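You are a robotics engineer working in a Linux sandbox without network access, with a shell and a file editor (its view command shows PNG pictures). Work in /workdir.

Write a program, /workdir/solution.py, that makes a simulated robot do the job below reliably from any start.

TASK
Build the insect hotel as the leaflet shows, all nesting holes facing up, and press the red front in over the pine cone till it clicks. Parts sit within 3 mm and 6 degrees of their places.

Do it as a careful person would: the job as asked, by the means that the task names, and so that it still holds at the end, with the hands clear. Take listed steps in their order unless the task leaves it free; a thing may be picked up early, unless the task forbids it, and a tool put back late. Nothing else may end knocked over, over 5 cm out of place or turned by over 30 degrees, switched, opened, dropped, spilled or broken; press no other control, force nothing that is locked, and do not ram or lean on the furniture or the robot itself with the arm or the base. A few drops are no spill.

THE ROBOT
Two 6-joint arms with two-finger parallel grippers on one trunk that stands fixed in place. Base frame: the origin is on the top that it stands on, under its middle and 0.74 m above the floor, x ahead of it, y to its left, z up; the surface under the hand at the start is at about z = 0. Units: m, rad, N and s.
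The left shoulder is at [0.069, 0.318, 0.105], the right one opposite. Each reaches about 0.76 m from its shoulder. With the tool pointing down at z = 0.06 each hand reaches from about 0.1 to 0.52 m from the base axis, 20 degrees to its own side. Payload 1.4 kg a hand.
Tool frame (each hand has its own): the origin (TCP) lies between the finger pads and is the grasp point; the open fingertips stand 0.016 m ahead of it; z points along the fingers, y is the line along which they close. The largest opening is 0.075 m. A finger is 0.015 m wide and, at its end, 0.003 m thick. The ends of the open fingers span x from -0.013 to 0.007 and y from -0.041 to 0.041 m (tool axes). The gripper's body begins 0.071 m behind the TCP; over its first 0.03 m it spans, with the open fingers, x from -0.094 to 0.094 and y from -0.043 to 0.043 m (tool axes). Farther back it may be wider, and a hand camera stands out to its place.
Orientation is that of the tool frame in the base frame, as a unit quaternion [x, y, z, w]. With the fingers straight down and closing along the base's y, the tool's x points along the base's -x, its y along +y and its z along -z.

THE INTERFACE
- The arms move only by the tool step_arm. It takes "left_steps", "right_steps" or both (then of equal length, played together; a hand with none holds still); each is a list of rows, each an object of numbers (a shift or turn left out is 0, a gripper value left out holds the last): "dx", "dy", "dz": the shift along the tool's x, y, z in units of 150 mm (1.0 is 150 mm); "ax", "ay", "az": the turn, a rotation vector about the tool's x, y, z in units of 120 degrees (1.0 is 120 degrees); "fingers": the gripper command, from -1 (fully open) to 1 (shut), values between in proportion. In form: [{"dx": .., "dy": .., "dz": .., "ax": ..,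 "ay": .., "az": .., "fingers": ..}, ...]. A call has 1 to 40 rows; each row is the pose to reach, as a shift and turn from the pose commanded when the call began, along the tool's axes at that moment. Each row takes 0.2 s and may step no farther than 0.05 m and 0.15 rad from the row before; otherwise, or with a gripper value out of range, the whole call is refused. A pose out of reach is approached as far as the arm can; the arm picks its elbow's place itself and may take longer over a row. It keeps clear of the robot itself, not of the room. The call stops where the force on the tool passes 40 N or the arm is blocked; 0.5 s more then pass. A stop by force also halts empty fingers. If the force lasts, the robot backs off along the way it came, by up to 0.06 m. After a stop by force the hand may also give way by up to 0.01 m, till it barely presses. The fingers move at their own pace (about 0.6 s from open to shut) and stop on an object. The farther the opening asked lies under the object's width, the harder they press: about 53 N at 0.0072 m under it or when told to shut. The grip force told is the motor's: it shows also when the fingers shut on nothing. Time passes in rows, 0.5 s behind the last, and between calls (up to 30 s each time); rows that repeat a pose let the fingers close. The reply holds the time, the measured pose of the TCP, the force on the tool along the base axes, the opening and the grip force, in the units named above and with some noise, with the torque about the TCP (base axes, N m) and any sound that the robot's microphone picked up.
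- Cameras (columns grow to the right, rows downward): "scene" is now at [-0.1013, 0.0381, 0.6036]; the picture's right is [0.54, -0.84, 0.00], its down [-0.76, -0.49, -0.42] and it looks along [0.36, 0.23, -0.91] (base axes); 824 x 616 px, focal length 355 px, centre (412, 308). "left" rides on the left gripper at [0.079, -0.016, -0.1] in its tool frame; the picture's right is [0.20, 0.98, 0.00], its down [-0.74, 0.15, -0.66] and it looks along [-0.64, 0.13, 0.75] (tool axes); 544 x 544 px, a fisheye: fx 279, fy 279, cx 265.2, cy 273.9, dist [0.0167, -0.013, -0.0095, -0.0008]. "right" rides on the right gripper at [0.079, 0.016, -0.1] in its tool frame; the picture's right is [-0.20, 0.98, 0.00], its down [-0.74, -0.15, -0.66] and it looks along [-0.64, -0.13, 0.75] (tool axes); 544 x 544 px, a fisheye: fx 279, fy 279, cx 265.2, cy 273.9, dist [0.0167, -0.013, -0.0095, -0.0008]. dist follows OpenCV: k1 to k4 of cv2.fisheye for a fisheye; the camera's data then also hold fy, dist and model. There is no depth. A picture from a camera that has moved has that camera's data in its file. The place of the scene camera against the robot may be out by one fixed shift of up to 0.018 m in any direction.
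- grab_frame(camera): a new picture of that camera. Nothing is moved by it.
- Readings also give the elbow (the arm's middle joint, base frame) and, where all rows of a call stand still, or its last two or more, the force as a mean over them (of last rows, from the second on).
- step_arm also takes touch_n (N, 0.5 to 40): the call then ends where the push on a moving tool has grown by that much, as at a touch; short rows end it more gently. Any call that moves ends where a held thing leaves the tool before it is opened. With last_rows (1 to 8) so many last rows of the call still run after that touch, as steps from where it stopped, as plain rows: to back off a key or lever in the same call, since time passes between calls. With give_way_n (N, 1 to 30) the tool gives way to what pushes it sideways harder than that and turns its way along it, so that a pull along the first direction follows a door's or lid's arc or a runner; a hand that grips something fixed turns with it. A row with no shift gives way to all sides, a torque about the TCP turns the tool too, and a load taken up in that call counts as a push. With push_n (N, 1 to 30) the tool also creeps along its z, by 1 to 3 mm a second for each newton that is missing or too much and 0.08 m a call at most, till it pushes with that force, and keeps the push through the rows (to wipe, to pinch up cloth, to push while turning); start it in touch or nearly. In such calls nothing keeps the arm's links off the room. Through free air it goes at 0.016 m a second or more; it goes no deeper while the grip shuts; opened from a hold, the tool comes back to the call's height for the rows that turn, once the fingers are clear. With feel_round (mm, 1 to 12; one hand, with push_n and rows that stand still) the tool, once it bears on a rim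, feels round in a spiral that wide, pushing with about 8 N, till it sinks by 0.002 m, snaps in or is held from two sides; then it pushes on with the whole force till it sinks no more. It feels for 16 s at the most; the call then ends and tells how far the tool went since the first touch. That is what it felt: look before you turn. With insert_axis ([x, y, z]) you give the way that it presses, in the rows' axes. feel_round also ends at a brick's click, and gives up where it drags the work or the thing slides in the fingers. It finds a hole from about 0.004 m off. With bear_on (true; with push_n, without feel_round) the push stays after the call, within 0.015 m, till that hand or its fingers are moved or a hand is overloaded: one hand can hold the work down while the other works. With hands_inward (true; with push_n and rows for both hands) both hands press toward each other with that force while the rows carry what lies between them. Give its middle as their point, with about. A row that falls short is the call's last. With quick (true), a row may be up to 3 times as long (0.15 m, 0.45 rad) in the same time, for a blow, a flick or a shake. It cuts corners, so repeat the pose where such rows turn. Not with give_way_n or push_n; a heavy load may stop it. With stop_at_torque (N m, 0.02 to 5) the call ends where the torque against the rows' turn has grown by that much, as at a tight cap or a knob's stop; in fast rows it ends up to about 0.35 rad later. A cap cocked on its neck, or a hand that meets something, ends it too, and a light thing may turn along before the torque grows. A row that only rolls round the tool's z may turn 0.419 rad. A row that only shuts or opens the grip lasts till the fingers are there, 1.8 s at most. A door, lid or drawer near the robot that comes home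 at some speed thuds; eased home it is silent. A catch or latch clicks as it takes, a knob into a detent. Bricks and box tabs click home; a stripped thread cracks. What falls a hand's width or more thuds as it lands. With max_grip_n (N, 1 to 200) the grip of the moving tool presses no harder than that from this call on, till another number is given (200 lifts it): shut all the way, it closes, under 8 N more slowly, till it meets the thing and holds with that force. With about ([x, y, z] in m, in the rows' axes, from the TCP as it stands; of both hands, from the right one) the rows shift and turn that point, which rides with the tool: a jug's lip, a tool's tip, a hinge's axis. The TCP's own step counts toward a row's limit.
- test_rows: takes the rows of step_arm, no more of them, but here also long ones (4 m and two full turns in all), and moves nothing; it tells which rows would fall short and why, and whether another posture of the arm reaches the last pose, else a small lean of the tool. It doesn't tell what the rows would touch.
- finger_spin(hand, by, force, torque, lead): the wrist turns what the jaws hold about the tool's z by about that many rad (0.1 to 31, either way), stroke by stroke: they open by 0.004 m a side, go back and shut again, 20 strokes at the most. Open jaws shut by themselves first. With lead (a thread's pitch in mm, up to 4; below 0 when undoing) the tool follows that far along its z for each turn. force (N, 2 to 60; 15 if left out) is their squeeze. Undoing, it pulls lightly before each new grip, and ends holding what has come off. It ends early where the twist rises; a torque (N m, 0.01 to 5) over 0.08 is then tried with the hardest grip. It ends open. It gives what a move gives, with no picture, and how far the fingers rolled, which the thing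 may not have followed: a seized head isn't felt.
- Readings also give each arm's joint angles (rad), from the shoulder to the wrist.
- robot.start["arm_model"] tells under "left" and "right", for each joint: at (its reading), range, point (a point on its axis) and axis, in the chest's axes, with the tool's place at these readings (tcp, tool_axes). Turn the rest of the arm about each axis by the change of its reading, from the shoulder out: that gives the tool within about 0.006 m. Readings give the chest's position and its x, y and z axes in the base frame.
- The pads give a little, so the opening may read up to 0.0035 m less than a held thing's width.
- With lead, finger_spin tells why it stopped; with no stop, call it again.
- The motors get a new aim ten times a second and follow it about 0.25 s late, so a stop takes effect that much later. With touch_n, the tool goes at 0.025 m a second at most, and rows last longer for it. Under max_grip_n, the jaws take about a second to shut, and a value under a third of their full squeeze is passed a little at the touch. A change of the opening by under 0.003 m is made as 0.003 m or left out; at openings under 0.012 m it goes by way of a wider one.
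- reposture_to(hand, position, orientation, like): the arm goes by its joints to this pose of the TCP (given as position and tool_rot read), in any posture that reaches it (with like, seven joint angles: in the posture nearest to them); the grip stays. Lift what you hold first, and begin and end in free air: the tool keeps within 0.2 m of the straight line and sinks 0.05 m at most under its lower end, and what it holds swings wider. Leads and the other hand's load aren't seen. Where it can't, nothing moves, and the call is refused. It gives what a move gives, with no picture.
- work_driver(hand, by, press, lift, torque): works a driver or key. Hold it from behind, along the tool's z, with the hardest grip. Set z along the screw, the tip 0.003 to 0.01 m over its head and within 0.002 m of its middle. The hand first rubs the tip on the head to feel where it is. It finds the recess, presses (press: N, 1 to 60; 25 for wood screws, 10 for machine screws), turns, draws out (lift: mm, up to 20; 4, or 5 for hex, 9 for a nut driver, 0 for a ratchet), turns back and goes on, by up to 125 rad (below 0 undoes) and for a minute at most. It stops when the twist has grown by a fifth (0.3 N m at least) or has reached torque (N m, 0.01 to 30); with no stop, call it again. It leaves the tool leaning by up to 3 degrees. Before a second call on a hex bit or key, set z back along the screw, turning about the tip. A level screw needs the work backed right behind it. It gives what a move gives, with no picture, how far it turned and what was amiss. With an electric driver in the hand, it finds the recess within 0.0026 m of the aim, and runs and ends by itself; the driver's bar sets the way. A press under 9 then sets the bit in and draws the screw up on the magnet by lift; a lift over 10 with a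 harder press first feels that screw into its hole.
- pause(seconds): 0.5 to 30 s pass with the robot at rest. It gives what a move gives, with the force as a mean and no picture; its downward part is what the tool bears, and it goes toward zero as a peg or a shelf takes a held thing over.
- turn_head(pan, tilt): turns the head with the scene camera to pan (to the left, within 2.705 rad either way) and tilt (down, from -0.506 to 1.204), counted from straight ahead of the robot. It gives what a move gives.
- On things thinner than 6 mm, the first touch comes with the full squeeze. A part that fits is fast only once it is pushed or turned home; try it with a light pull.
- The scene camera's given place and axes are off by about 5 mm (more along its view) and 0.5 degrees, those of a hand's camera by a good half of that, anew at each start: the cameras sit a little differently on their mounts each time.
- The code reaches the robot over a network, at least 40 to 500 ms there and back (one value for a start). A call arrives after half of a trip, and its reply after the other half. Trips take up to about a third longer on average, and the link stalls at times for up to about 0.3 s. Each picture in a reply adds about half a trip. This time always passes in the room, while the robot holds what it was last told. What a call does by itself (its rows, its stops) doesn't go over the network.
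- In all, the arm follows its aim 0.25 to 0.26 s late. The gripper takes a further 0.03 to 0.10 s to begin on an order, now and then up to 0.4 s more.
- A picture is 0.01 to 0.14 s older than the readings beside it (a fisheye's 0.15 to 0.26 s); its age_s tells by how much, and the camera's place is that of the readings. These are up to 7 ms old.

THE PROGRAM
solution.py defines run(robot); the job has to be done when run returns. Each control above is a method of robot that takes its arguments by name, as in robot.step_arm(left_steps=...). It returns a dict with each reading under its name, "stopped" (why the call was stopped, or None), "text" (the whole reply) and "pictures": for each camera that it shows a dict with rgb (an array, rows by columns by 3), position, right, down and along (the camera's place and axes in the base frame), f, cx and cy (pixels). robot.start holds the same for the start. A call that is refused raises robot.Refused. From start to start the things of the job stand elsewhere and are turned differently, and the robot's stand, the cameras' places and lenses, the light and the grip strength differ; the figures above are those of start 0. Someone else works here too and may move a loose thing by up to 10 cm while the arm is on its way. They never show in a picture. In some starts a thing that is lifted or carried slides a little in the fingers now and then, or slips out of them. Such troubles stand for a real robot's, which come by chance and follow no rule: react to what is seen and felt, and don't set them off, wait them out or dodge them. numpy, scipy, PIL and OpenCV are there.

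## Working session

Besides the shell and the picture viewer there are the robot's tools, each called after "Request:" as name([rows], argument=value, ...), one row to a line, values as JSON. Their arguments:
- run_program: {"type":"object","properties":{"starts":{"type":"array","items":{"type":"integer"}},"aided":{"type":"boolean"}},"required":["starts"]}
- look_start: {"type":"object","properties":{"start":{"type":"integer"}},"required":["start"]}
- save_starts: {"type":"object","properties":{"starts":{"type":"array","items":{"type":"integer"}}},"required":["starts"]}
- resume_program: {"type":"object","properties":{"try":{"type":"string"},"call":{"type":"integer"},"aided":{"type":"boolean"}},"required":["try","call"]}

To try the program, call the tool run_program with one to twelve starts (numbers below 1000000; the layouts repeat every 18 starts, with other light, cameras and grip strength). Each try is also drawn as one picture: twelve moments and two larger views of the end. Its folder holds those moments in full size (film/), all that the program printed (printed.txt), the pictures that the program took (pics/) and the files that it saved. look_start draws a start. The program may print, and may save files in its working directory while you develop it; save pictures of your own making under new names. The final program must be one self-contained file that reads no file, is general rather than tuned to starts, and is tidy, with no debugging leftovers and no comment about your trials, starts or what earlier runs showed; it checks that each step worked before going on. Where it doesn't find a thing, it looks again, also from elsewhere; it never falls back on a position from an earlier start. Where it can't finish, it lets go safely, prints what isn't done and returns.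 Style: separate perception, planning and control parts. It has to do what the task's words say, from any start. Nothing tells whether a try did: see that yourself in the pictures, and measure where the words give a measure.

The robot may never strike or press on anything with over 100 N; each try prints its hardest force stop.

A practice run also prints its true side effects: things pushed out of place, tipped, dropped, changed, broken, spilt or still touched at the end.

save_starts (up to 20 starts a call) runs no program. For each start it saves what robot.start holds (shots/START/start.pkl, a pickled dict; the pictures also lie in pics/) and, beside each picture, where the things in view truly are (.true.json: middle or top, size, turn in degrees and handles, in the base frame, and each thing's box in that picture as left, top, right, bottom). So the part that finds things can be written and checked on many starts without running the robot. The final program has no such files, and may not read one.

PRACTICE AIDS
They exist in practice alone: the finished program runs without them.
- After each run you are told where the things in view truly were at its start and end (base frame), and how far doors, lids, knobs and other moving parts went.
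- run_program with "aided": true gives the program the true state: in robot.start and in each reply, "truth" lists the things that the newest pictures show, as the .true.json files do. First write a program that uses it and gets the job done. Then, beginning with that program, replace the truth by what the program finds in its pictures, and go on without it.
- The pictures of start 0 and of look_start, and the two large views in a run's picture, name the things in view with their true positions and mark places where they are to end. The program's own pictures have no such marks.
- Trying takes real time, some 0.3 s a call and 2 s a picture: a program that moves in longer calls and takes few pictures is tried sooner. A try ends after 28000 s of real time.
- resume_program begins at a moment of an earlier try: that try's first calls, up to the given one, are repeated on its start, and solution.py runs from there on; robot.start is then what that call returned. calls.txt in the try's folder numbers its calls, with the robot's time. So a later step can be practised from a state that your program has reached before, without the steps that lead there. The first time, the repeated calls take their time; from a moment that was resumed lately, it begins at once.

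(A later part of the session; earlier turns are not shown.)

```bash
cd /workdir && cat src/f1_workshop.py; cat dev/seg.sh
```

```text
# =============================================================================
# The job
# =============================================================================

class Workshop:
    """The robot at its table: moves the arms through free air and keeps the scene up to date."""

    def __init__(self, robot):
        self.robot = robot
        self.arms = [Arm(robot, hand) for hand in HANDS]
        self.scene = None
        self.table_colours = {}

    def other(self, arm):
        return self.arms[arm is self.arms[0]]

    def obstacles(self, arm, without=None):
        """What stands in this arm's way while the other one is parked."""
        other = self.other(arm)
        frames = other.model.frames(other.rest)
        parked = [apply(frames[joint], shape.corners) for joint, shape in [*ARM_LINKS, (-1, gripper_shape(FULL_OPENING))]]
        return Obstacles(self.scene.bodies(without) + parked)

    def travel(self, arm, posture, opening=None):
        """Takes the arm to a posture through free air, after the other one has made room."""
        if posture is not arm.rest:
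            self.park(self.other(arm))
        arm.confirm_aim()
        if not arm.swing(Router(arm, self.obstacles(arm, arm.held)).route(arm.angles, posture), opening):
            raise Mishap(f"the {arm.hand} arm was stopped on its way")

    def park(self, arm):
        if np.abs(arm.angles - arm.rest).max() > 0.1:
            self.travel(arm, arm.rest)

    def stand_back(self):
        for arm in self.arms * 2 if self.scene else ():
            with contextlib.suppress(Mishap, self.robot.Refused):
                self.park(arm)

    def get_ready(self):
        """Clears the view, finds the hotel and measures both arms against it. Returns the views taken."""
        for arm in self.arms:
            arm.swing([arm.aim - [0, 0.3, 0, 0, 0, 0], arm.rest], FULL_OPENING)
            arm.confirm_aim()
        for pan in (None, 0.0, 0.6, -0.6):
            if pan is not None:
                self.robot.turn_head(pan=pan, tilt=1.05)
            hotel = find_hotel(View(self.robot.grab_frame(camera="scene")["pictures"]["scene"]))
            if hotel is not None:
                break
        else:
            raise Mishap("the hotel's frame isn't to be seen")
        self.scene = Scene(hotel)
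        log("hotel", hotel)  # dev
        views = [view for arm in self.arms for view in self.calibrate(arm)]
        self.scene.robot = make_pose(np.mean([arm.model.errors[:3] for arm in self.arms], axis=0) * [1, 1, 0])
        return views

    def calibrate(self, arm):
        middle = apply(self.scene.hotel, [0.02, 0, 0.05])
        postures, eyes = viewpoints(arm, middle, (0.19, 0.27), self.obstacles(arm))
        chosen = spread_out(postures * [2, 1, 1, 1, 1.5, 0.7], np.argmax(eyes[:, 2] - 0.1 * np.abs(postures[:, 4:]).sum(axis=1)), 8)
        views = []
        for index in chosen[:1] + sorted(chosen[1:], key=lambda index: postures[index, 5]):
            self.travel(arm, postures[index])
            views.append(self.hand_view(arm))
            self.take_bearings(arm, views[-1], HOTEL_IN_JIG if arm.model.sightings else HOTEL, self.scene.hotel)
        if len(arm.model.sightings) < 4:
            raise Mishap(f"the {arm.hand} hand's camera doesn't find the hotel")
        arm.model.mount = find_mount(views[:4], arm.opening, arm.model.mount)
        arm.model.solve()
        log("mount", arm.model.mount, arm.model.errors * 1e3)  # dev
        for view in views:
            view.pose = arm.model.camera(view.angles)
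        return views

    def take_bearings(self, arm, view, shape, pose):
        """Lets the arm's calibration learn from where a shape of known pose shows in the view."""
        prior = carried(view.certainty, view.pose, pose)
        others = self.scene.shapes()[shape is not TRAY:]
        if len(arm.model.sightings) < 8:
            fit = search(shape, pose, [view], prior, others)
        else:
            fit = Fit(shape, pose, [view], prior, 12, others)
        log("bearings", arm.hand, fit.support, fit.count, difference(pose @ inverse(fit.pose) @ arm.tool, arm.tool) * 1e3)  # dev
        if fit.support > (0.4 if shape is TRAY else 0.55) and fit.count > 60:
            arm.model.learn(view.angles, pose @ inverse(fit.pose) @ view.pose, carried(fit.information, pose, view.pose))
            view.pose = arm.model.camera(view.angles)

    def hand_view(self, arm):
        view = View(arm.picture())
        view.angles = arm.angles
        view.pose, view.certainty = arm.model.camera(view.angles), arm.model.certainty(view.angles)
        return self._prepared(view, arm.hand)

    def scene_view(self):
        view = self._prepared(View(self.robot.grab_frame(camera="scene")["pictures"]["scene"]), "scene")
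        fit = search(HOTEL_IN_JIG, self.scene.jig, [view], spread(12 * MM, 0.01), tries=3)
        view.pose = self.scene.jig @ inverse(fit.pose) @ view.pose
        return view

    def _prepared(self, view, camera):
        view.blockers = [blocker for arm in self.arms for blocker in arm_blockers(arm, camera)]
        points = apply(self.scene.jig, grid((-0.2, 0.2), (-0.55, 0.55), 0.015))
        colours = table_colours(view, points[self.scene.off_the_mat(points) > 0.025])
        colours = self.table_colours[camera] = np.vstack([colours, self.table_colours.get(camera, view.white)])[:2000]
        view.white = white_of(colours)
        keep_view(view, camera)  # dev
        return view


class Lookout:
    """Looks for the parts and keeps the scene up to date."""

    def __init__(self, shop):
        self.shop, self.scene = shop, shop.scene
        self.last_seen = []

    def look_at(self, point, merit, distances=(0.22, 0.3), sights=AHEAD):
        """A list with the view of a point from the eye that has the most merit, or an empty one."""
        options = []
        for arm in self.shop.arms:
            postures, eyes = viewpoints(arm, point, distances, self.shop.obstacles(arm), sights)
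            merits = merit(eyes) - 0.05 * np.abs(postures[:, 4:]).sum(axis=1) - 0.02 * np.abs(postures - arm.angles).max(axis=1)
            options += [(merits[index], arm, postures[index]) for index in np.argsort(-merits)[:2]]
        for _, arm, posture in sorted(options, key=lambda option: -option[0]):
            with contextlib.suppress(Mishap):
                self.shop.travel(arm, posture)
                view = self.shop.hand_view(arm)
                self.shop.take_bearings(arm, view, TRAY, self.scene.jig)
                return [view]
        return []

    def look_anew(self, point, views):
        """Adds a view of the point from a side that the other views don't have."""
        sides = [unit(view.eye - point) for view in views
                 if np.linalg.norm(view.eye - point) < 0.35 and view.shows(point[None], self.scene.shapes()[:1]).all()]

        def novelty(eyes):
            sights = unit(eyes - point)
            return sights[:, 2] + 1.5 * np.min([np.linalg.norm(sights - side, axis=1) for side in sides] or 0, axis=0)

        views += self.look_at(point, novelty)

    def survey(self, views=(), wanted=KINDS):
        """Looks for the missing parts: where they were last seen, all over the table, and at what seems doubtful."""
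        for arm in self.shop.arms:
            self.shop.park(arm)
        views = [*views, self.shop.scene_view()]
        table = list(apply(self.scene.jig, [(x, y, 0.03) for y in (-0.45, -0.22, 0.22, 0.45) for x in (-0.12, 0.12)]))
        between = list(apply(self.scene.jig, [(0, 0.36, 0.03), (0.1, 0.33, 0.03), (-0.17, 0, 0.03), (0, -0.33, 0.03)]))
        doubtful = []
        for places in (self.last_seen * 3, doubtful, table, doubtful, between, doubtful):
            if places and any(self.scene.missing(kind) for kind in wanted):
                for place in places:
                    self.look_anew(place, views)
                finder = Finder(self.scene, views)
                doubtful[:] = [place for kind in KINDS if self.scene.missing(kind) for place in finder.find(kind)[:2] * 2]
                log("survey", len(views), "missing", [kind.name for kind in KINDS if self.scene.missing(kind)])  # dev
        self.last_seen = []
        for thing in self.scene.loose():
            if not thing.ends_known:
                thing.turn_right_way_round(views, self.scene.shapes(thing))
            log("  thing", thing.kind.name, thing.pose, thing.ends_known)  # dev

    def find_ends(self, thing):
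        """Looks at a part's faces until it is clear where its holes or its key are. Tells whether it is."""
        kind, others, views = thing.kind, self.scene.shapes(thing), []
        poses = thing.pose @ kind.lookalikes
        spots, normals = apply(poses, kind.marks[1].mean(axis=0)[None])[:, 0], poses[:, :3, :3] @ kind.marked_face
        obstacles, verdicts = Obstacles(self.scene.bodies(thing)), np.zeros(len(poses))

        def frontal(eyes):
            sights = unit(eyes[:, None] - spots)
            lines = spots[:, None] + sights[:, :, None] * np.arange(0.01, 0.15, 0.004)[:, None]
            slants = np.sum(sights * normals, axis=2) * (obstacles.headroom(lines, 1) > 0) * (verdicts > -1)
            clearness = slants.max(axis=1) * 0.5 / np.linalg.norm(eyes - thing.position, axis=1)
            return slants.max(axis=1) + clearness - 0.5 * sum(np.linalg.norm(eyes - view.eye, axis=1) < 0.05 for view in views)

        for lead in [1.0] * (len(poses) + 1) + [0.3]:
            views += self.look_at(thing.position, frontal, (0.18, 0.32), AHEAD + BESIDE_THE_FINGERS)
            verdicts = thing.turn_right_way_round(views, others, lead)
            log("ends", kind.name, thing.pose, verdicts)  # dev
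            if thing.ends_known:
                return True
        return False

    def forget(self, thing):
        log("forget", thing.kind.name, thing.pose)  # dev
        self.scene.things.remove(thing)
        self.last_seen.append(np.append(thing.position[:2], 0.03))

    def notice_moves(self, view, seen):
        """Forgets the loose parts that are no longer in their places, as far as this view shows."""
        for thing in [thing for thing in self.scene.loose() if thing is not seen]:
            tints = tints_within(thing.kind, thing.pose, [view], self.scene.shapes(thing))
            near = view.fisheye is None or np.linalg.norm(view.eye - thing.position) < 0.3
            if near and len(tints) > 15 and has_colour(tints, ANY_PART).mean() < 0.45:
                self.forget(thing)

    def look_closely(self, arm, thing):
        """Measures a part on the table from the hand that hovers over it."""
        view, kind, others = self.shop.hand_view(arm), thing.kind, self.scene.shapes(thing)
        edged, lean = [view.for_edges_of(kind)], 0.003 if kind.scaly else 0.015
        fit = Fit(kind.shape, thing.pose, edged, spread((3 * MM, 3 * MM, lean / 15), (lean, lean, 0.04)), 6, others)
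        if fit.support < 0.6:
            fit = search(kind.shape, thing.pose, edged, spread((6 * MM, 6 * MM, lean / 15), (lean, lean, 0.1)), others, 3, 1500)
        solid = has_colour(tints_within(kind, fit.pose, [view], others), ANY_PART)
        log("closely", kind.name, fit.pose, fit.support, solid.mean(), difference(fit.pose, thing.pose) * 1e3, view.n)  # dev
        if fit.support > 0.45 and len(solid) and solid.mean() > 0.65:
            thing.pose = fit.pose
        else:
            self.forget(thing)
        self.notice_moves(view, thing)
        self.notice_moves(self.shop.scene_view(), thing)
        if self.last_seen:
            raise Mishap("a part isn't where it was")

    def look_in_hand(self, arm, view):
        """Measures how the part sits between the fingers, unless its outline is too ragged. Tells whether all is well."""
        kind, tool = arm.held.kind, arm.tool
        if kind.scaly:
            return True
        pose, views, fit = tool @ arm.grip, [view], None
        for slide, swing in ((2 * MM, 0.05), (5 * MM, 0.2), (8 * MM, 0.6)):
            prior = carried(spread((slide, 0.7 * MM, 0.8 * slide), (0.02, swing, 0.02), tool), tool @ PINCH, pose)
            if fit is None:
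                fit = Fit(kind.shape, pose, views, prior, 6)
            elif fit.support < kind.clarity:
                fit = max(fit, search(kind.shape, pose, views, prior), key=lambda other: other.support + swing / 4 * (other is fit))
        log("in hand", fit.support, fit.count, difference(inverse(tool) @ fit.pose, arm.grip) * 1e3, view.n)  # dev
        if fit.support > 0.4:
            arm.grip = inverse(tool) @ fit.pose
        arm.held.pose = tool @ arm.grip
        log("   ", true_state(arm.held))  # dev
        return fit.support > 0.4

    def look_at_hotel(self, view):
        """The hotel's pose as a hand finds it from where it is. It is loose in its jig, so the scene follows it."""
        hotel, others = self.scene.hotel, self.scene.shapes()[1:]
        doubt = np.linalg.inv(carried(view.certainty, view.pose, hotel))
        slide = np.diag([2 * MM, MM, 0, 0, 0, 0.01]) ** 2
        fit = Fit(HOTEL, hotel, [view], np.linalg.inv(doubt + slide), 6, others)
        if fit.support < 0.6:
            fit = search(HOTEL, hotel, [view], np.linalg.inv(doubt + 25 * slide), others)
        log("hotel", fit.support, fit.count, difference(fit.pose, self.scene.jig) * 1e3, view.n)  # dev
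        if fit.support < 0.4:
            raise Mishap("the hotel isn't where it was")
        self.scene.move_hotel(level_pose(*fit.pose[:2, 3], 0, yaw_of(fit.pose)))
        return fit.pose

    def look_into_hotel(self, thing, views):
        """The pose of a part that was put in, or None if it isn't there. While it seems amiss, more views are added."""
        kind = thing.kind
        for more in (False, True, True):
            if more:
                self.look_anew(apply(thing.pose, [0, 0, kind.top]), views)
            with contextlib.suppress(Mishap):
                found = self.look_at_hotel(views[-1])
                views[-1].in_hotel = inverse(found) @ views[-1].pose
            placed = [copy.copy(view) for view in views if view.in_hotel is not None]
            for view in placed:
                view.pose = self.scene.hotel @ view.in_hotel
            edged, wanted, others = [view.for_edges_of(kind) for view in placed], thing.pose, self.scene.shapes(thing)
            lean = 0.005 if kind.scaly else 0.03
            fit = Fit(kind.shape, wanted, edged, spread((2 * MM, 2 * MM, lean / 15), lean), 6, others)
            if fit.support < 0.55 and edged:
                wider = search(kind.shape, wanted, edged, spread((5 * MM, 5 * MM, lean / 6), 3 * lean), others)
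                fit = wider if wider.support > fit.support + 0.1 else fit
            log("SEATED", kind.name, fit.support, difference(fit.pose, wanted) * 1e3, true_state(thing), views[-1].n)  # dev
            holes = shows_marks(kind, fit.pose, placed, others) if kind.shape.on_hole.any() else 1
            log("  holes", holes)  # dev
            if fit.support > (0.45 if kind.scaly else 0.55) and holes >= 1 and self.scene.sits_well(thing, fit.pose):
                break
        if fit.support > 0.35:
            return fit.pose @ (UPSIDE_DOWN if holes <= -1 else UPRIGHT)
        is_in_shadow = kind.scaly and placed and looks_scaly(tints_within(kind, wanted, placed, others)).sum() > 4
        return wanted if is_in_shadow else None

    def misplaced_parts(self):
        """A last look at the hotel: those of its visible parts that don't sit well."""
        views = []
        self.look_anew(apply(self.scene.hotel, [0.02, 0, 0.07]), views)
        hidden = (CONE, SHORT_DIVIDER, LONG_DIVIDER)
        things = [thing for thing in self.scene.things if views and thing.seat and thing.kind not in hidden]
        poses = [self.look_into_hotel(thing, views) for thing in things]
        return [thing for thing, pose in zip(things, poses) if pose is None or not self.scene.sits_well(thing, pose)]
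#!/bin/bash
# seg.sh RUN START FROM TO
awk -v a=$3 -v b=$4 '$1>=a && $1<=b' /workdir/runs/$(printf %03d $1)_start$2/log.txt | grep -v "examined\|  marks\|bearings\|  thing\| mount \| plan \|${X:-zzzz}" | sed 's/^ *\([0-9]*\) *[0-9]* */\1 /; s/\(\.[0-9]\)[0-9]\( \|\]\)/\1\2/g; s/TRUE-believed/T/; s/ \[\]//' | cut -c1-${W:-140}
```

```bash
cd /workdir && dev/seg.sh 022 50 575 680 | cut -c1-230
```

```text
awk: fatal: cannot open file `/workdir/runs/018_start50/log.txt' for reading: No such file or directory
```

```bash
cd /workdir && W=200 dev/seg.sh 22 50 565 800 | grep -v "holes\|survey" | head -120
```

```text
565 press 15 [-2.7 -0.7 -3.1 7.7 10.4 -0.9] [0.3, 0.1, 14.0]
566 ! left 3 heard: snap
566 press 24 [-4.7 1.7 -6.7 18.2 17.4 0.3] [0.3, 0.8, 21.8]
570 hotel 0.929 192 [1.4 1.9 -0.1 0.9 -0.6 -3.4] 165
570 SEATED red front 0.901 [-1.2 0.5 0.9 -2.6 -1.4 -2.9]  165
570 LEG roof board right <409.6 -259.5 50.4 yaw0.3 lean-0.1,-0.1> grasp <408.5 -259.6 92.4 yaw-179.7 lean0.1,0.1 DOWN> to <133.3 144.4 39.5 yaw-30.0 lean0.0,0.0>
573 closely roof board <409.2 -259.7 51.0 yaw0.2 lean0.2,-0.3> 0.723 1 [-0.4 -0.2 0.6 3.8 5.3 -1.1] 166
576 at grasp [0.5 -0.3 -1.4] T [0.4 -0.4 1.0] tilt 0
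577 shut 8.2 8.6 [0.1 -1.0 -1.7 4.1 -1.0 -2.0]
579 in hand 0.625 126 [0.2 -0.5 -0.6 -2.2 3.1 8.0] 168
579 T [0.1 1.3 -0.3] tilt 0
582 in hand 0.883 119 [-0.7 0.4 3.6 -2.9 -25.6 -5.2] 169
582 T [1.1 -0.9 -1.8] tilt 2
583 put down [0.3 -0.6 0.9 0.2 -1.7 5.2]
585 LEG roof board left <133.3 144.4 39.5 yaw-30.0 lean0.0,0.0> grasp <130.2 146.3 80.7 yaw150.0 lean17.2,-9.8 DOWN> to None
589 closely roof board <134.0 142.8 38.5 yaw-29.7 lean0.4,0.3> 0.771 1 [0.7 -1.6 -1.0 -4.4 6.9 4.9] 170
593 at grasp [-1.8 -0.9 -1.0] T [-0.9 0.6 1.4] tilt 0
594 shut 8.9 8.6 [-1.2 -0.7 -1.4 -1.8 -0.7 -1.3]
596 in hand 0.767 153 [-0.1 0.4 -0.9 -2.5 -5.5 1.3] 172
596 T [-1.4 0.5 -0.4] tilt 0
599 in hand 0.621 154 [-0.8 0.8 7.1 19.9 14.0 -2.4] 173
599 T [-3.4 0.2 5.7] tilt 0
599 hotel 0.892 184 [1.5 1.0 -0.2 -1.5 0.0 -3.7] 173
600 start [-4.1 -1.9 -1.0] room 5.84
603 reached [0.3 -1.3 46.3] [-2.1 -2.1 36.0] [-1.4 -23.2 1.0] [-2.5, 1.5, 1.0]
604 reached [17.0 -15.0 39.3] [-1.0 -1.0 -2.0] [-76.3 -105.7 -2.3] [-2.7, 0.7, 12.4]
606 reached [19.3 -18.2 37.9] [-1.0 -1.0 -2.0] [-81.3 -103.7 -6.0] [-1.3, 1.7, 12.8]
608 reached [15.5 -13.9 27.8] [-1.0 -1.0 -2.0] [-60.1 -83.6 -1.3] [0.4, -0.5, 8.7]
609 reached [4.0 -3.5 24.3] [-1.0 -1.0 -2.0] [-25.7 -46.1 -3.5] [0.0, -0.6, 10.3]
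613 in hand 0.454 106 [-59.7 -1.0 16.2 -8.4 -1538.5 -56.0] 174
613 T [-66.7 64.6 19.1] tilt 56
613 hotel 0.803 233 [1.4 1.6 -0.6 -1.9 -1.7 -6.1] 174
613 MISHAP a pose is out of reach
616 in hand 0.476 117 [17.4 2.7 10.9 21.1 192.9 -39.1] 175
616 T [-28.0 20.7 81.0] tilt 144
617 put down [-2.5 -2.0 -5.8 7.5 0.2 -6.5]
622 ends roof board <410.2 -324.4 51.4 yaw0.2 lean-0.2,0.3> [0.0 0.0]
626 ends roof board <410.0 -324.6 51.2 yaw-0.3 lean0.3,-0.9> [0.0 -1.1]
626 LEG roof board right <410.0 -324.6 51.2 yaw-0.3 lean0.3,-0.9> grasp <409.2 -325.2 93.2 yaw179.7 lean-0.3,0.9 DOWN> to <133.3 144.4 39.5 yaw-30.0 lean0.0,0.0>
628 closely roof board <408.9 -326.6 51.4 yaw0.1 lean0.3,-0.3> 0.698 1 [-1.1 -2.0 0.3 -11.1 -0.1 7.4] 178
629 forget roof board <417.1 520.4 39.5 yaw150.0 lean0.0,0.0>
629 MISHAP a part isn't where it was
637 LEG roof board right <408.9 -326.6 51.4 yaw0.1 lean0.3,-0.3> grasp <408.1 -326.8 93.4 yaw-179.9 lean-0.3,0.3 DOWN> to <133.3 144.4 39.5 yaw-30.0 lean0.0,0.0>
640 closely roof board <409.9 -324.8 50.9 yaw0.3 lean0.2,-0.3> 0.646 1 [0.9 1.7 -0.4 1.0 -1.5 2.8] 184
643 at grasp [-0.4 0.7 -0.5] T [-15.0 791.7 -35.9] tilt 98
644 shut 8.4 8.6 [-0.5 0.3 -0.5 0.6 -2.9 0.9]
646 in hand 0.499 125 [0.5 0.1 -0.2 -12.6 -0.6 -1.4] 186
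646 T [-14.6 790.5 -62.9] tilt 98
649 in hand 0.871 123 [-0.3 -0.8 2.3 8.7 -4.3 0.7] 187
649 T [262.8 322.7 -48.8] tilt 98
650 put down [0.0 0.0 -2.3 -0.3 -1.5 0.1]
652 LEG roof board left <133.3 144.4 39.5 yaw-30.0 lean0.0,0.0> grasp <129.1 146.9 79.9 yaw150.0 lean25.7,-14.5 DOWN> to None
656 closely roof board <135.1 143.3 38.4 yaw-30.2 lean-0.4,0.8> 0.744 1 [1.7 -1.1 -1.1 -14.6 -6.5 -4.0] 188
660 at grasp [-0.8 -1.0 -1.0] T [260.0 322.1 -23.4] tilt 98
661 shut 8.4 8.6 [-1.0 -0.6 -1.7 1.5 -2.5 -1.5]
663 in hand 0.766 152 [0.5 0.4 -1.9 -9.5 -2.2 3.7] 190
663 T [264.6 321.3 -46.8] tilt 98
667 in hand 0.657 150 [-1.4 0.6 4.2 20.7 -2.4 -4.5] 191
667 T [-17.5 376.0 -109.9] tilt 98
667 hotel 0.893 198 [-0.1 1.1 -0.1 0.7 0.3 -6.5] 191
668 start [-4.7 -3.5 -2.5] room 1.42
671 reached [1.4 -0.3 49.7] [-2.1 -2.1 36.0] [-8.9 -24.2 -0.0] [-1.3, 1.4, 3.5]
675 in hand 0.6 163 [0.8 0.2 1.2 13.2 49.0 -5.4] 192
675 T [-15.0 375.1 -108.9] tilt 98
675 hotel 0.911 197 [1.3 1.0 -0.1 0.0 -0.2 -5.0] 192
676 start [-3.5 -1.8 -1.7] room 1.94
679 reached [2.4 -7.4 55.1] [-2.1 -2.1 36.0] [-33.8 -44.4 -4.8] [-1.6, 1.5, 5.4]
683 in hand 0.668 164 [1.0 0.2 -0.4 0.5 49.7 -1.2] 193
683 T [-13.2 373.6 -110.1] tilt 98
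683 hotel 0.909 160 [1.2 0.7 -0.1 -0.4 -0.3 -4.2] 193
684 start [-3.6 -2.7 -1.3] room 1.83
688 reached [3.8 -3.7 48.1] [-2.1 -2.1 36.0] [-8.3 -38.4 -1.8] [-1.1, 0.1, 3.0]
689 MISHAP the roof board doesn't go in
692 in hand 0.686 157 [1.2 -0.1 -1.4 0.6 36.9 2.1] 194
692 T [173.2 -49.1 -47.4] tilt 98
693 put down [-1.8 -1.3 -3.0 1.2 -1.1 -3.4]
695 LEG roof board left <222.1 519.7 39.5 yaw0.0 lean0.0,0.0> grasp <218.4 519.7 80.7 yaw180.0 lean20.0,0.0 DOWN> to None
697 closely roof board <215.6 517.0 40.1 yaw-0.3 lean0.4,0.0> 0.846 1 [-6.5 -2.7 0.6 -0.1 6.3 -4.4] 195
702 at grasp [0.1 -0.2 -2.0] T [176.5 -50.8 -25.1] tilt 98
703 shut 8.6 8.6 [-0.2 -0.2 -2.5 -1.9 2.9 -4.7]
705 in hand 0.809 153 [-0.3 0.3 -0.5 -1.3 -4.9 3.1] 197
705 T [176.9 -49.9 -49.8] tilt 98
709 in hand 0.608 158 [1.3 0.7 10.5 23.7 -5.4 0.5] 198
709 T [-15.7 375.0 -101.9] tilt 98
709 hotel 0.893 228 [0.2 0.4 0.2 -0.8 -2.3 -8.3] 198
710 start [-4.1 -3.6 -1.8] room 9.58
713 reached [-4.1 0.2 53.4] [-2.2 -2.1 36.0] [-8.3 -18.6 0.3] [-2.1, 1.2, 5.1]
717 in hand 0.603 171 [1.2 0.1 0.7 5.9 28.9 -4.7] 199
717 T [-13.0 374.8 -113.3] tilt 98
717 hotel 0.859 212 [1.5 1.3 -0.6 -1.9 -3.0 -5.5] 199
718 start [-3.4 -2.4 -2.8] room 10.4
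720 reached [-3.6 -4.2 52.1] [-2.2 -2.0 36.0] [-20.9 -23.6 -0.2] [-2.3, 1.6, 4.9]
724 in hand 0.633 180 [1.1 0.1 -0.3 4.6 39.6 -0.3] 200
724 T [-13.1 373.3 -112.2] tilt 98
724 hotel 0.894 198 [1.5 1.4 -0.5 -2.2 -1.4 -5.9] 200
725 start [-4.2 -2.7 -1.5] room 9.88
728 reached [-1.9 -2.1 52.2] [-2.2 -2.0 36.0] [-12.5 -22.5 -0.8] [-2.1, 1.2, 4.8]
729 MISHAP the roof board doesn't go in
732 in hand 0.743 164 [1.2 0.0 -1.6 -5.6 34.4 -0.8] 201
732 T [172.3 -51.6 -48.1] tilt 98
733 put down [-1.4 -1.4 -5.2 -3.7 -4.5 -5.5]
735 LEG roof board left <222.1 519.7 39.5 yaw0.0 lean0.0,0.0> grasp <218.4 519.7 80.7 yaw180.0 lean20.0,0.0 DOWN> to None
737 closely roof board <218.1 516.1 40.1 yaw-0.5 lean0.2,0.1> 0.813 1 [-4.0 -3.6 0.6 -2.0 2.8 -8.4] 202
742 at grasp [-0.0 0.0 0.4] T [174.1 -49.9 -25.1] tilt 98
743 shut 8.6 8.6 [-0.8 -0.2 -1.2 -9.6 6.6 -4.3]
745 in hand 0.797 155 [0.5 0.4 -0.4 5.1 0.8 2.1] 204
745 T [175.8 -48.0 -50.7] tilt 98
749 in hand 0.634 155 [-1.1 0.8 6.3 22.4 -15.9 0.1] 205
749 T [-18.1 375.7 -106.6] tilt 98
749 hotel 0.897 218 [0.3 0.5 0.2 -1.0 -1.6 -8.4] 205
750 start [-2.9 -2.7 -1.2] room 6.24
754 reached [-2.1 0.0 52.8] [-2.2 -2.1 36.0] [-16.0 -19.0 2.6] [-1.7, 1.2, 6.3]
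758 in hand 0.614 165 [1.4 0.0 0.5 7.1 31.3 -6.1] 206
758 T [-12.7 375.7 -113.2] tilt 98
758 hotel 0.886 244 [0.8 0.7 -0.7 -1.8 -3.0 -10.1] 206
759 start [-4.2 -3.1 -0.8] room 6.84
762 reached [1.3 -3.5 52.4] [-2.2 -2.0 36.0] [-22.8 -29.6 4.8] [-1.9, 1.7, 5.4]
766 in hand 0.679 167 [1.8 0.1 -0.9 0.4 53.8 -1.0] 207
766 T [-15.0 374.3 -112.9] tilt 98
766 hotel 0.8 235 [1.7 0.9 -0.5 -2.5 -2.1 -7.9] 207
```

```bash
cd /workdir && cat dev/lib.py && cat dev/inhand.py && cat dev/hooks.py && cat src/c1_view.py
```

```text
import glob,pickle,sys,time,json,os
os.environ.setdefault('OMP_NUM_THREADS','1'); os.environ.setdefault('OPENBLAS_NUM_THREADS','1')
for _f in sorted(glob.glob('/workdir/src/*.py')): exec(compile(open(_f).read(),_f,'exec'))
np.set_printoptions(precision=2,suppress=True,linewidth=200)
OFF={0:(.35,.25),1:(.4,.2),7:(.4,.2),13:(.4,.2),4:(.4,.1),8:(.4,.1),11:(.4,.1),12:(.4,.1),16:(.4,-.05),10:(.4,-.1),6:(.4,-.2)}
def true_hotel(s): o=OFF.get(s%18,(.4,0)); return shift(o[0]-.105,o[1]+.02)
BYNAME={k.name:k for k in KINDS}
def draw(v,items,sc=1,gam=1):
    im=cv2.resize((255*(v.rgb/255.)**gam).astype(np.uint8),None,fx=sc,fy=sc,interpolation=cv2.INTER_CUBIC)
    for n,it in enumerate(items):
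        for u in v.outline(*it)[2]: cv2.circle(im,tuple((((u+.5)*sc-.5)*16).round().astype(int)),8,[(0,255,255),(255,0,255),(0,255,0),(0,0,255)][n%4],-1,cv2.LINE_AA,4)
    return np.ascontiguousarray(im[...,::-1])
def sheet(ims,cols,out='/workdir/view/a.png'):
    h,w=max(i.shape[0] for i in ims),max(i.shape[1] for i in ims); ims=[np.pad(i,((0,h-i.shape[0]),(0,w-i.shape[1]),(0,0))) for i in ims]
    while len(ims)%cols: ims.append(ims[0]*0)
    cv2.imwrite(out,np.vstack([np.hstack(ims[i:i+cols]) for i in range(0,len(ims),cols)]))
_SH={}
def load_view(f):
    d=pickle.load(open(f,'rb')); v=View.__new__(View); v.__dict__=d; v.rgb=cv2.imdecode(d['rgb'],-1); bl=[]
    for cs,p,g in d['blockers']:
        k=np.vstack(cs).tobytes()
        if k not in _SH: _SH[k]=Shape([Solid(c) for c in cs],spacing=1)
        bl.append((_SH[k],p,g))
    v.blockers=bl; return v
def rundir(s,n=None): return sorted(glob.glob('/workdir/runs/%s_start%d'%('%03d'%n if n else '*',s)))[-1]
def survey_dir(s): return rundir(s,9 if s in(0,5) else 10 if s in(2,3,4,6,7,8,9) else 11)
def run_hotel(d):
    w=[l for l in open(d+'/log.txt') if ' hotel <' in l][0].split('<')[1].split(); return level_pose(float(w[0])*MM,float(w[1])*MM,0,float(w[3][3:])*DEG)
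def load_run(d): return run_hotel(d),[load_view(f) for f in sorted(glob.glob(d+'/views/*.pkl'))]
exec(open('/workdir/dev/hooks.py').read().split('def log')[0])
VERB=[os.environ.get('V')]
def log(*a):
    if VERB[0]: print(*map(_fmt,a))
def all_truth(s,V,H):
    out=[]
    for v in V[::-1]:
        for t in v.truth or []:
            if t['name'] in [*BYNAME,'gable front'] and not any(o['name']==t['name'] and np.linalg.norm(np.subtract(o['centre'],t['centre']))<.01 for o in out): out.append(dict(t))
    for t in out: t['p']=apply(H@inverse(true_hotel(s)),t['centre']); t['kind']=BYNAME.get(t['name'],FRONT)
    return out
def repose(H,V):
    for v in V[17:]:
        f=Fit(TRAY,H,[v],carried(spread(2*MM,.006),v.pose,H),12,[(HOTEL,H)]); log('    marks tray',f.support,f.count)
        if f.support>.4: v.pose=H@inverse(f.pose)@v.pose
class FakeRobot:
    def __init__(s,n): s.start=pickle.load(open('/workdir/shots/%d/start.pkl'%n,'rb'))
    def grab_frame(s,camera): return s.start
def fake_shop(s):
    shop=Workshop(FakeRobot(s)); shop.scene=sc=Scene(true_hotel(s)); M=true_hotel(s)@inverse(run_hotel(survey_dir(s)))
    for n,p in pickle.load(open('/workdir/dev/scene%d.pkl'%s,'rb')):
        p=M@p; k=BYNAME[n]
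        if k is BOARD and p[0,0]<0: p=p@turn(2,np.pi)
        if abs(p[2,2])<.5 and sc.off_the_mat(apply(p,[0,0,.03]))<sc.off_the_mat(p[:3,3]): p=p@UPSIDE_DOWN
        sc.things.append(Thing(k,p))
    while sc.missing(TUBE): sc.things.append(Thing(TUBE,make_pose({0:(.3,.649,.046),7:(.245,.57,.046)}[s])))
    return shop
import glob,re,sys,numpy as np,collections
np.set_printoptions(precision=1,suppress=True,linewidth=200)
D=collections.defaultdict(list)
for f in sorted(glob.glob('/workdir/runs/%s_start*/log.txt'%sys.argv[1])):
    L=open(f).read().split('\n')
    for i,l in enumerate(L):
        if ' LEG ' in l: kind=re.search(r'LEG (.*?) (left|right)',l)[1]; n=0
        if ' in hand ' in l:
            n+=1; s=float(l.split()[4]); ch=np.array(l.split('[')[1].split(']')[0].split(),float)
            t=np.array(L[i+1].split('[')[1].split(']')[0].split(),float) if 'TRUE' in L[i+1] else np.full(3,np.nan)
            D[kind].append((f.split('start')[1][:-8],l.split()[0],n,s,ch,t))
for k,R in D.items():
    s=np.array([r[3] for r in R]); c=np.array([np.linalg.norm(r[4][:3]) for r in R]); a=np.array([np.linalg.norm(r[4][3:]) for r in R]); t=np.array([np.linalg.norm(r[5]) for r in R])
    q=lambda x:np.nanpercentile(x,[50,90,100])
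    print('%-14s n%3d supp'%(k,len(R)),np.percentile(s*100,[0,10,50]),'chg',q(c),'rot',q(a),'err',q(t))
    for r in R:
        if np.linalg.norm(r[5])>float(sys.argv[2]): print('      ',*r)

import pickle,time,os,traceback,sys
_T0=time.time(); _S=dict(calls=0,views=[],truth={},last=None,n=0)
def _fmt(a):
    if isinstance(a,np.ndarray) and a.shape==(4,4):
        z=a[:3,2]; return '<%.1f %.1f %.1f yaw%.1f lean%.1f,%.1f%s>'%(*(a[:3,3]*1e3),np.degrees(yaw_of(a)),*np.degrees(np.arcsin(np.clip(z[:2],-1,1))),'' if z[2]>.3 else ' LYING' if z[2]>-.3 else ' DOWN')
    if isinstance(a,np.ndarray): return '['+' '.join(('%.1f' if abs(a).max(initial=0)>3.2 else '%.2f')%x for x in a.ravel())+']'
    return '%.3g'%a if isinstance(a,(float,np.floating)) else str(a)
def log(*a):
    with open('log.txt','a') as f: print('%4d %4.0f'%(_S['calls'],time.time()-_T0),*map(_fmt,a),file=f)
def trace_call(arm,n):
    r=arm.reply; x=[f'{k}: {v}' for k,v in r.items() if v and not k.startswith(('left_','right_','left joints','right joints','chest','head','time','text','truth','pictures','stops so far','stopped in'))]
    if x: log('  !',arm.hand,n,*x)
def keep_view(view,cam):
    view.n=_S['n']; _S['n']+=1; view.cam=cam; view.truth=_S['last'].get('truth'); view.call=_S['calls']; _S['views'].append(view); flush_views(18 if view.n<19 else 1)
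def flush_views(keep=0):
    os.makedirs('views',exist_ok=True)
    while len(_S['views'])>keep:
        v=_S['views'].pop(0); d=dict(v.__dict__); d['blockers']=[([s.corners for s in b[0].solids],b[1],b[2]) for b in v.blockers]; d['rgb']=cv2.imencode('.png',v.rgb)[1]; pickle.dump(d,open('views/%03d.pkl'%v.n,'wb'))
class _Rec:
    def __init__(s,r): s.r=r; s.start=r.start; s.Refused=r.Refused
    def __getattr__(s,n):
        def f(**k):
            _S['calls']+=1; r=getattr(s.r,n)(**k); _S['last']=r; return r
        return f
_run=run
def run(robot):
    try: _run(_Rec(robot))
    except BaseException: log(traceback.format_exc()); raise
    finally:
        import resource; flush_views(); log('end cpu',time.process_time(),'MB',resource.getrusage(0).ru_maxrss//1024)
_START=int(os.getcwd().split('start')[-1]) if 'start' in os.getcwd() else 0
_OFF={0:(.35,.25),1:(.4,.2),7:(.4,.2),13:(.4,.2),4:(.4,.1),8:(.4,.1),11:(.4,.1),12:(.4,.1),16:(.4,-.05),10:(.4,-.1),6:(.4,-.2)}.get(_START%18,(.4,0))
PICK={}
def chosen_seats(shop):
    _S['shop']=shop; e=shop.scene.empty_seats; shop.scene.empty_seats=lambda:[s for s in e() if SEATS.index(s) in PICK.get(_START,range(99))]
def true_state(thing):
    T=_S['last'].get('truth') or []; sc=_S['shop'].scene; k=thing.kind
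    H=shift(_OFF[0]-.105,_OFF[1]+.02); mid=(k.shape.corners.min(0)+k.shape.corners.max(0))/2
    p=apply(H@inverse(sc.jig)@thing.pose,mid); c=[t for t in T if t['name']==k.name or k is FRONT and t['name']=='gable front']
    if not c: return ''
    b=min(c,key=lambda t:np.linalg.norm(t['centre']-p)); h=[t for t in T if t['name']=='insect hotel case']
    return 'TRUE-believed %s tilt %s %s'%(_fmt((b['centre']-p)*1e3),b['tilt'],h and (_fmt((h[0]['centre']-H[:3,3])*1e3),h[0].get('turn',h[0].get('yaw'))))
def STEPWISE(seat): return False


# =============================================================================
# Perception
# =============================================================================

class View:
    """A picture with its lens, the camera's pose and the things known to stand in its way.

    A hand's view also keeps the arm's `angles`, the `certainty` of its pose and, once measured, its pose `in_hotel`.
    """

    def __init__(self, picture):
        axes = np.array([picture["right"], picture["down"], picture["along"]], float).T
        self.pose = make_pose(picture["position"], Rotation.from_matrix(axes).as_matrix())
        self.rgb = np.asarray(picture["rgb"], np.uint8)
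        self.focal = np.array([picture["f"], picture.get("fy", picture["f"])], float)
        self.centre = np.array([picture["cx"], picture["cy"]], float)
        self.fisheye = np.array(picture["dist"], float) if picture.get("model") == "fisheye" else None
        self.blockers = []
        self.angles = self.certainty = self.in_hotel = None
        self.white = np.full(3, 180.0)

    @functools.lru_cache(maxsize=8)
    def channels(self):
        """Brightness and two colour differences."""
        red, green, blue = cv2.split(self.rgb.astype(np.float32))
        return cv2.merge([cv2.GaussianBlur(0.3 * red + 0.5 * green + 0.2 * blue, (0, 0), 0.6),
                          cv2.GaussianBlur(red - green, (0, 0), 0.9),
                          cv2.GaussianBlur(0.5 * (red + green) - blue, (0, 0), 0.9)])

    @functools.lru_cache(maxsize=8)
    def smoothed(self):
        return cv2.GaussianBlur(self.rgb, (0, 0), 1.0)

    def colours(self, points):
        """Red, green and blue where the points show, with the table taken as white."""
        pixels = np.clip(self.project(points).round().astype(int), 0, np.array(self.rgb.shape[1::-1]) - 1)
        return self.smoothed()[pixels[..., 1], pixels[..., 0]] / self.white

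    def tints(self, points):
        return tints_of(self.colours(points))

    def for_edges_of(self, kind):
        """The view in which to fit such a part: for a scaly one, one that shows its silhouette only."""
        if not kind.scaly:
            return self
        view = copy.copy(self)
        tints = tints_of(cv2.GaussianBlur(self.rgb / self.white, (0, 0), 1.5))
        mask = cv2.GaussianBlur(120.0 * has_colour(tints, kind.colour) + 120.0 * looks_scaly(tints), (0, 0), 2)
        view.rgb = np.dstack([mask.astype(np.uint8)] * 3)
        return view

    @property
    def eye(self):
        return self.pose[:3, 3]

    def project(self, points):
        local = (points - self.eye) @ self.pose[:3, :3]
        if self.fisheye is None:
            return self.centre + self.focal * local[..., :2] / np.maximum(local[..., 2:], 1e-3)
        radius = np.maximum(np.hypot(local[..., 0], local[..., 1]), 1e-9)
        angle = np.minimum(np.arctan2(radius, local[..., 2]), 1.4)
        bent = angle * np.polyval([*self.fisheye[::-1], 1.0], angle ** 2)
        return self.centre + self.focal * local[..., :2] * (bent / radius)[..., None]

    def contains(self, pixels, border=4):
        size = np.array(self.rgb.shape[1::-1])
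        inside = np.all((pixels >= border) & (pixels < size - 1 - border), axis=-1)
        if self.fisheye is not None:
            inside &= np.linalg.norm(pixels - self.centre, axis=-1) < 1.07 * self.focal[0] - border
        return inside

    def shows(self, points, others=()):
        """Which points lie in the picture and not behind a blocker or another (shape, pose)."""
        shown = self.contains(self.project(points))
        for shape, pose, grown in [*self.blockers, *((shape, pose, 0.7 * MM) for shape, pose in others)]:
            back = inverse(pose)
            eye = apply(back, self.eye)
            local = apply(back, points)
            near = shown & (np.linalg.norm(np.cross(eye, unit(local - eye)), axis=1) < shape.radius + grown)
            if near.any():
                shown[near] = ~shape.hides(local[near], eye, grown)
        return shown

    def outline(self, shape, pose, others=()):
        """The shape's visible edge samples: indices, points, pixels and normals in the picture."""
        chosen = shape.visible(apply(inverse(pose), self.eye))
        chosen = chosen[self.shows(apply(pose, shape.points[chosen]), others)]
        points = apply(pose, shape.points[chosen])
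        pixels = self.project(points)
        along = self.project(points + 0.1 * MM * shape.tangents[chosen] @ pose[:3, :3].T) - pixels
        return chosen, points, pixels, unit(along)[:, ::-1] * [1, -1]

    def edge_strength(self, pixels, normals, reach):
        """The contrast across each edge sample at whole pixel steps from -reach to reach."""
        steps = np.arange(-reach - 0.5, reach + 1)[None, :, None]
        line = pixels[:, None] + steps * normals[:, None]
        along = (normals[:, ::-1] * [1, -1])[:, None]
        profile = sum(sample(self.channels(), line + side * along) for side in (-1.5, 0, 1.5)) / 3
        return np.linalg.norm(np.diff(profile, axis=1), axis=2)

    @functools.lru_cache(maxsize=6)
    def edge_map(self, blur):
        """Where there are edges and how they run: their normals at the doubled angle, blurred."""
        dy, dx = np.gradient(self.channels(), axis=(0, 1))
        xx, yy, xy = (dx * dx).sum(axis=2), (dy * dy).sum(axis=2), (dx * dy).sum(axis=2)
        return cv2.GaussianBlur(np.dstack([xx - yy, 2 * xy]) / (xx + yy + 100.0)[..., None], (0, 0), blur)


def tints_of(colours):
    """Hue, saturation and value."""
    if not colours.size:
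        return colours
    return cv2.cvtColor(colours.astype(np.float32).reshape(1, -1, 3), cv2.COLOR_RGB2HSV).reshape(colours.shape)


def has_colour(tints, colour):
    lowest, highest, palest = colour
    return ((tints[..., 0] - lowest) % 360 <= highest - lowest) & (tints[..., 1] >= palest) & (tints[..., 2] > 0.05)


def looks_scaly(tints):
    """Tells the cone from the wood around it."""
    return has_colour(tints, SCALES_COLOUR) & (tints[..., 2] < 0.6)


def likeness(tints, colour):
    """One for the colour itself, zero for the grey of table and mat, and a share for what may be any part."""
    return np.where(has_colour(tints, colour), 1.0, 0.4 * has_colour(tints, ANY_PART))


def sample(image, pixels):
    """The image's values at a two-dimensional array of pixels."""
    return cv2.remap(image, pixels.astype(np.float32), None, cv2.INTER_LINEAR, borderMode=cv2.BORDER_REPLICATE)


class EdgeMatches:
    """The edges that a picture shows near the outline of a shape."""

    FAINTEST = 2.0

    def __init__(self, view, shape, pose, reach, others=()):
        self.view = view
        self.chosen, points, self.pixels, self.normals = view.outline(shape, pose, others)
        self.local = shape.points[self.chosen]
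        sight = apply(inverse(pose), view.eye) - self.local
        crease = np.sum(sight * shape.first[self.chosen], axis=1) * np.sum(sight * shape.second[self.chosen], axis=1) > 0
        self.worth = np.where(shape.on_hole[self.chosen], 0.05, np.where(crease, 0.35, 1.0))
        if not len(points):
            return
        strength = view.edge_strength(self.pixels, self.normals, reach + 1)
        before, here, after = strength[:, :-2], strength[:, 1:-1], strength[:, 2:]
        peak = (here >= before) & (here > after) & (here > self.FAINTEST)
        fraction = 0.5 * (after - before) / np.maximum(2 * here - before - after, 1e-6)
        self.offsets = np.arange(-reach, reach + 1) + np.where(peak, fraction, 0.0)
        self.salience = peak * here ** 2 / (here ** 2 + 25.0) * np.sqrt(here / strength.max(axis=1, keepdims=True).clip(1e-6))
        moved = view.project(points[:, None] + 0.1 * MM * np.eye(3)) - self.pixels[:, None]
        self.pull = np.sum(moved * self.normals[:, None], axis=2) / (0.1 * MM)

    def residuals(self, pose, tolerance):
        """For each sample the way to its likeliest edge (pixels), that edge's weight, and the Jacobian."""
        points = apply(pose, self.local)
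        moved = np.sum((self.view.project(points) - self.pixels) * self.normals, axis=1)
        gaps = self.offsets - moved[:, None]
        weights = self.salience / (1 + (gaps / tolerance) ** 2) ** 2
        best = np.arange(len(gaps)), weights.argmax(axis=1)
        return gaps[best], weights[best], np.hstack([self.pull, np.cross(points - pose[:3, 3], self.pull)])


class Fit:
    """A shape's pose, fitted to the edges in some views.

    `prior` is the information that ties it to `expected`. `support` is the share of the outline
    that the pictures confirm, `count` the number of samples in view, `information` what they tell.
    """

    NOISE = 0.8

    def __init__(self, shape, pose, views, prior, reach=6, others=(), expected=None):
        expected = pose if expected is None else expected
        self.pose, self.support, self.count, self.information = pose, 0.0, 0, np.zeros((6, 6))
        for reach in [step for step in (24, 12, 6, 3) if step <= reach] + [2]:
            matches = [EdgeMatches(view, shape, self.pose, reach, others) for view in views]
            matches = [match for match in matches if len(match.chosen)]
            if not matches:
                self.support, self.count = 0.0, 0
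                return
            for tolerance in reach * np.array([0.8, 0.6, 0.45, 0.45]):
                gaps, weights, jacobian = self._stack(matches, tolerance)
                weighted = jacobian.T * weights / (self.NOISE * max(1.0, reach / 3)) ** 2
                self.information = weighted @ jacobian
                pull = weighted @ gaps - prior @ difference(self.pose, expected)
                self.pose = nudged(self.pose, np.linalg.solve(self.information + prior, pull))
        weights = self._stack(matches, 1.8)[1]
        self.support, self.count = np.average(weights, weights=np.concatenate([m.worth for m in matches])), len(weights)

    def _stack(self, matches, tolerance):
        return [np.concatenate(column) for column in zip(*(m.residuals(self.pose, tolerance) for m in matches))]


def edge_score(view, shape, poses, blur, others=()):
    """How well the picture's edges run along the shape's outline, for a stack of similar poses."""
    chosen, _, _, normals = view.outline(shape, poses[0], others)
    stride = 1 + len(chosen) // 150
    chosen, normals = chosen[::stride], normals[::stride]
    if len(chosen) < 8:
        return np.zeros(len(poses))
    points = shape.points[chosen] @ poses[:, :3, :3].transpose(0, 2, 1) + poses[:, None, :3, 3]
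    doubled = np.stack([normals[:, 0] ** 2 - normals[:, 1] ** 2, 2 * normals[:, 0] * normals[:, 1]], axis=1)
    return np.sum(sample(view.edge_map(blur), view.project(points)) * doubled, axis=2).mean(axis=1)


def search(shape, pose, views, prior, others=(), tries=6, samples=4000):
    """The best fit among all poses that the prior allows."""
    changes = np.random.default_rng(0).multivariate_normal(np.zeros(6), np.linalg.inv(prior), samples)
    changes[0] = 0
    poses = nudged(pose, changes)
    scores = sum(edge_score(view, shape, poses, 4.0, others) for view in views)
    fits = [Fit(shape, start, views, prior, 12, others, pose) for start in poses[np.argsort(-scores)[:tries]]]
    return max(fits, key=lambda fit: fit.support)
```

```bash
cd /workdir && cat src/c2_calibration.py && grep -n "def arm_blockers" -A16 src/*.py | cut -d- -f3- && grep -n "def difference" -A8 src/a_geometry.py && grep -n "def nudged" -A10 src/a_geometry.py && grep -n "def spread" -A12 src/a_geometry.py && grep -n "def carried" -A10 src/a_geometry.py
```

```text
class Calibration:
    """Where an arm's tool and camera truly are for given joint readings, learnt from views of known shapes.

    Each link may be out by a small shift and turn, and the joints bend under the arm's weight.
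    """

    MASSES = np.array([1.24, 0.85, 0.85, 0.6])
    UNEXPLAINED = np.diag([0.3 * MM] * 3 + [0.0015] * 3) ** 2

    def __init__(self, kinematics, mount):
        self.kinematics, self.mount = kinematics, mount
        links = np.tile([2 * MM] * 3 + [0.01] * 3, (7, 1))
        links[0, :3] = 12 * MM, 12 * MM, 4 * MM
        for joint, (axis, _) in enumerate(Kinematics.AXES):
            links[joint, 3 + axis] = 0.015 if joint < 3 else 0.035
        self.prior = np.diag(np.concatenate([links.ravel(), [1e-4, 0.003, 0.003, 0.015, 0.015, 1e-4]]) ** -2.0)
        self.information = self.prior
        self.errors = np.zeros(48)
        self.links = kinematics.links
        self.sightings = []

    def _weight_torques(self, angles):
        frames = self.kinematics.frames(angles)
        joints = frames[..., :3, 3]
        centres = np.stack([joints[..., pair, :].mean(axis=-2) for pair in ([1, 2], [2, 3], [4, 5], [5, 6])], axis=-2)
        borne = self.MASSES * (np.arange(4) >= np.array([0, 0, 1, 2, 3, 4])[:, None])
        levers = borne @ centres - borne.sum(axis=1, keepdims=True) * joints[..., :6, :]
        return np.sum(np.cross(levers, [0, 0, -9.81]) * self.kinematics.axes(frames), axis=-1)

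    def frames(self, angles):
        return self.kinematics.frames(angles + self.errors[42:] * self._weight_torques(angles), self.links)

    def tool(self, angles):
        return self.frames(angles)[..., -1, :, :]

    def camera(self, angles):
        return self.tool(angles) @ self.mount

    def angles(self, tool, rounds=4):
        """The readings at which the tool truly has this pose, or each of a stack; NaN if there are none."""
        ideal = angles = self.kinematics.angles(tool)
        for _ in range(rounds):
            angles = angles + ideal - self.kinematics.angles(self.tool(angles))
        return angles

    def _jacobian(self, angles):
        """How the camera's pose changes with each of the errors."""
        frames = self.frames(angles)
        levers = (frames[-1] @ self.mount)[:3, 3] - frames[:, :3, 3]
        columns = []
        for frame, lever in zip(frames, levers):
            axes = frame[:3, :3].T
            columns += [np.hstack([axes, 0 * axes]), np.hstack([np.cross(axes, lever), axes])]
        axes = self.kinematics.axes(frames) * self._weight_torques(angles)[:, None]
        return np.vstack(columns + [np.hstack([np.cross(axes, levers[:6]), axes])]).T

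    def certainty(self, angles):
        """The information about the camera's pose at these readings."""
        jacobian = self._jacobian(angles)
        return np.linalg.inv(jacobian @ np.linalg.solve(self.information, jacobian.T) + 9 * self.UNEXPLAINED)

    def learn(self, angles, camera, information):
        """Takes in one measured pose of the camera."""
        self.sightings.append((angles, camera, information @ np.linalg.inv(np.eye(6) + self.UNEXPLAINED @ information)))
        self.solve()

    def solve(self):
        for _ in range(3 if len(self.sightings) < 10 else 1):
            self.information, pull = self.prior.copy(), -self.prior @ self.errors
            for angles, camera, weight in self.sightings:
                miss, jacobian = difference(camera, self.camera(angles)), self._jacobian(angles)
                if len(self.sightings) > 6:
                    weight = weight / max(1.0, np.sqrt(miss @ weight @ miss / 16))
                self.information += jacobian.T @ weight @ jacobian
                pull += jacobian.T @ weight @ miss
            self.errors = self.errors + np.linalg.solve(self.information, pull)
            self.links = self.kinematics.links @ nudged(np.eye(4), self.errors[:42].reshape(7, 6))
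src/c3_scene.py:137:def arm_blockers(arm, camera):
    """The parts of an arm, as things that stand in a camera's way."""
    frames, gripper = arm.model.frames(arm.angles), gripper_shape(round(arm.opening, 3))
    blockers = [(shape, frames[joint], 5 * MM) for joint, shape in ARM_LINKS]
    if camera == arm.hand:
        return blockers + [(gripper, frames[-1], 1.5 * MM)]
    return blockers + [(gripper, frames[-1], 3 * MM), (CAMERA_MAST, frames[-1], 5 * MM)]
82:def difference(pose, reference):
83-    """The change that `nudged` needs to take the reference to the pose."""
84-    rotation = Rotation.from_matrix(pose[..., :3, :3] @ np.swapaxes(reference[..., :3, :3], -1, -2))
85-    return np.concatenate([pose[..., :3, 3] - reference[..., :3, 3], rotation.as_rotvec()], axis=-1)
86-
87-
88-def gap(pose, reference):
89-    """The distance and the angle between two poses."""
90-    change = difference(pose, reference)
73:def nudged(pose, change):
74-    """The pose shifted by change[:3] and turned about its own origin by change[3:], in base axes."""
75-    change = np.asarray(change, float)
76-    result = pose + np.zeros((*change.shape[:-1], 4, 4))
77-    result[..., :3, :3] = Rotation.from_rotvec(change[..., 3:]).as_matrix() @ pose[..., :3, :3]
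78-    result[..., :3, 3] += change[..., :3]
79-    return result
80-
81-
82-def difference(pose, reference):
83-    """The change that `nudged` needs to take the reference to the pose."""
94:def spread(position, angle, axes=None):
95-    """The information matrix of a pose known to these standard deviations along the given axes."""
96-    sigma = np.concatenate([np.broadcast_to(position, 3), np.broadcast_to(angle, 3)])
97-    basis = np.eye(6) if axes is None else np.kron(np.eye(2), axes[:3, :3])
98-    return basis @ np.diag(sigma ** -2.0) @ basis.T
99-
100-
101-def carried(information, source, target):
102-    """What is known about the source pose, as information about a target pose that is rigid with it."""
103-    lever = np.eye(6)
104-    lever[:3, 3:] = np.cross(np.eye(3), source[:3, 3] - target[:3, 3]).T
105-    return lever.T @ information @ lever
106-
--
108:def spread_out(points, first, count):
109-    """The indices of so many points that lie far from each other, beginning with the given one."""
110-    chosen = [first]
111-    while len(chosen) < min(count, len(points)):
112-        chosen.append(np.linalg.norm(points[:, None] - points[chosen], axis=2).min(axis=1).argmax())
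113-    return chosen
114-
115-
116-class Kinematics:
117-    """One arm. Its six angles are zero with the upper arm upright, the forearm level and the tool down."""
118-
119-    SHOULDER, UPPER_ARM, FOREARM, WRIST = 0.02, 0.264, (0.245, 0.06), 0.074
120-    TOOL = np.array([0.044, 0.0, 0.1663])
101:def carried(information, source, target):
102-    """What is known about the source pose, as information about a target pose that is rigid with it."""
103-    lever = np.eye(6)
104-    lever[:3, 3:] = np.cross(np.eye(3), source[:3, 3] - target[:3, 3]).T
105-    return lever.T @ information @ lever
106-
107-
108-def spread_out(points, first, count):
109-    """The indices of so many points that lie far from each other, beginning with the given one."""
110-    chosen = [first]
111-    while len(chosen) < min(count, len(points)):
```

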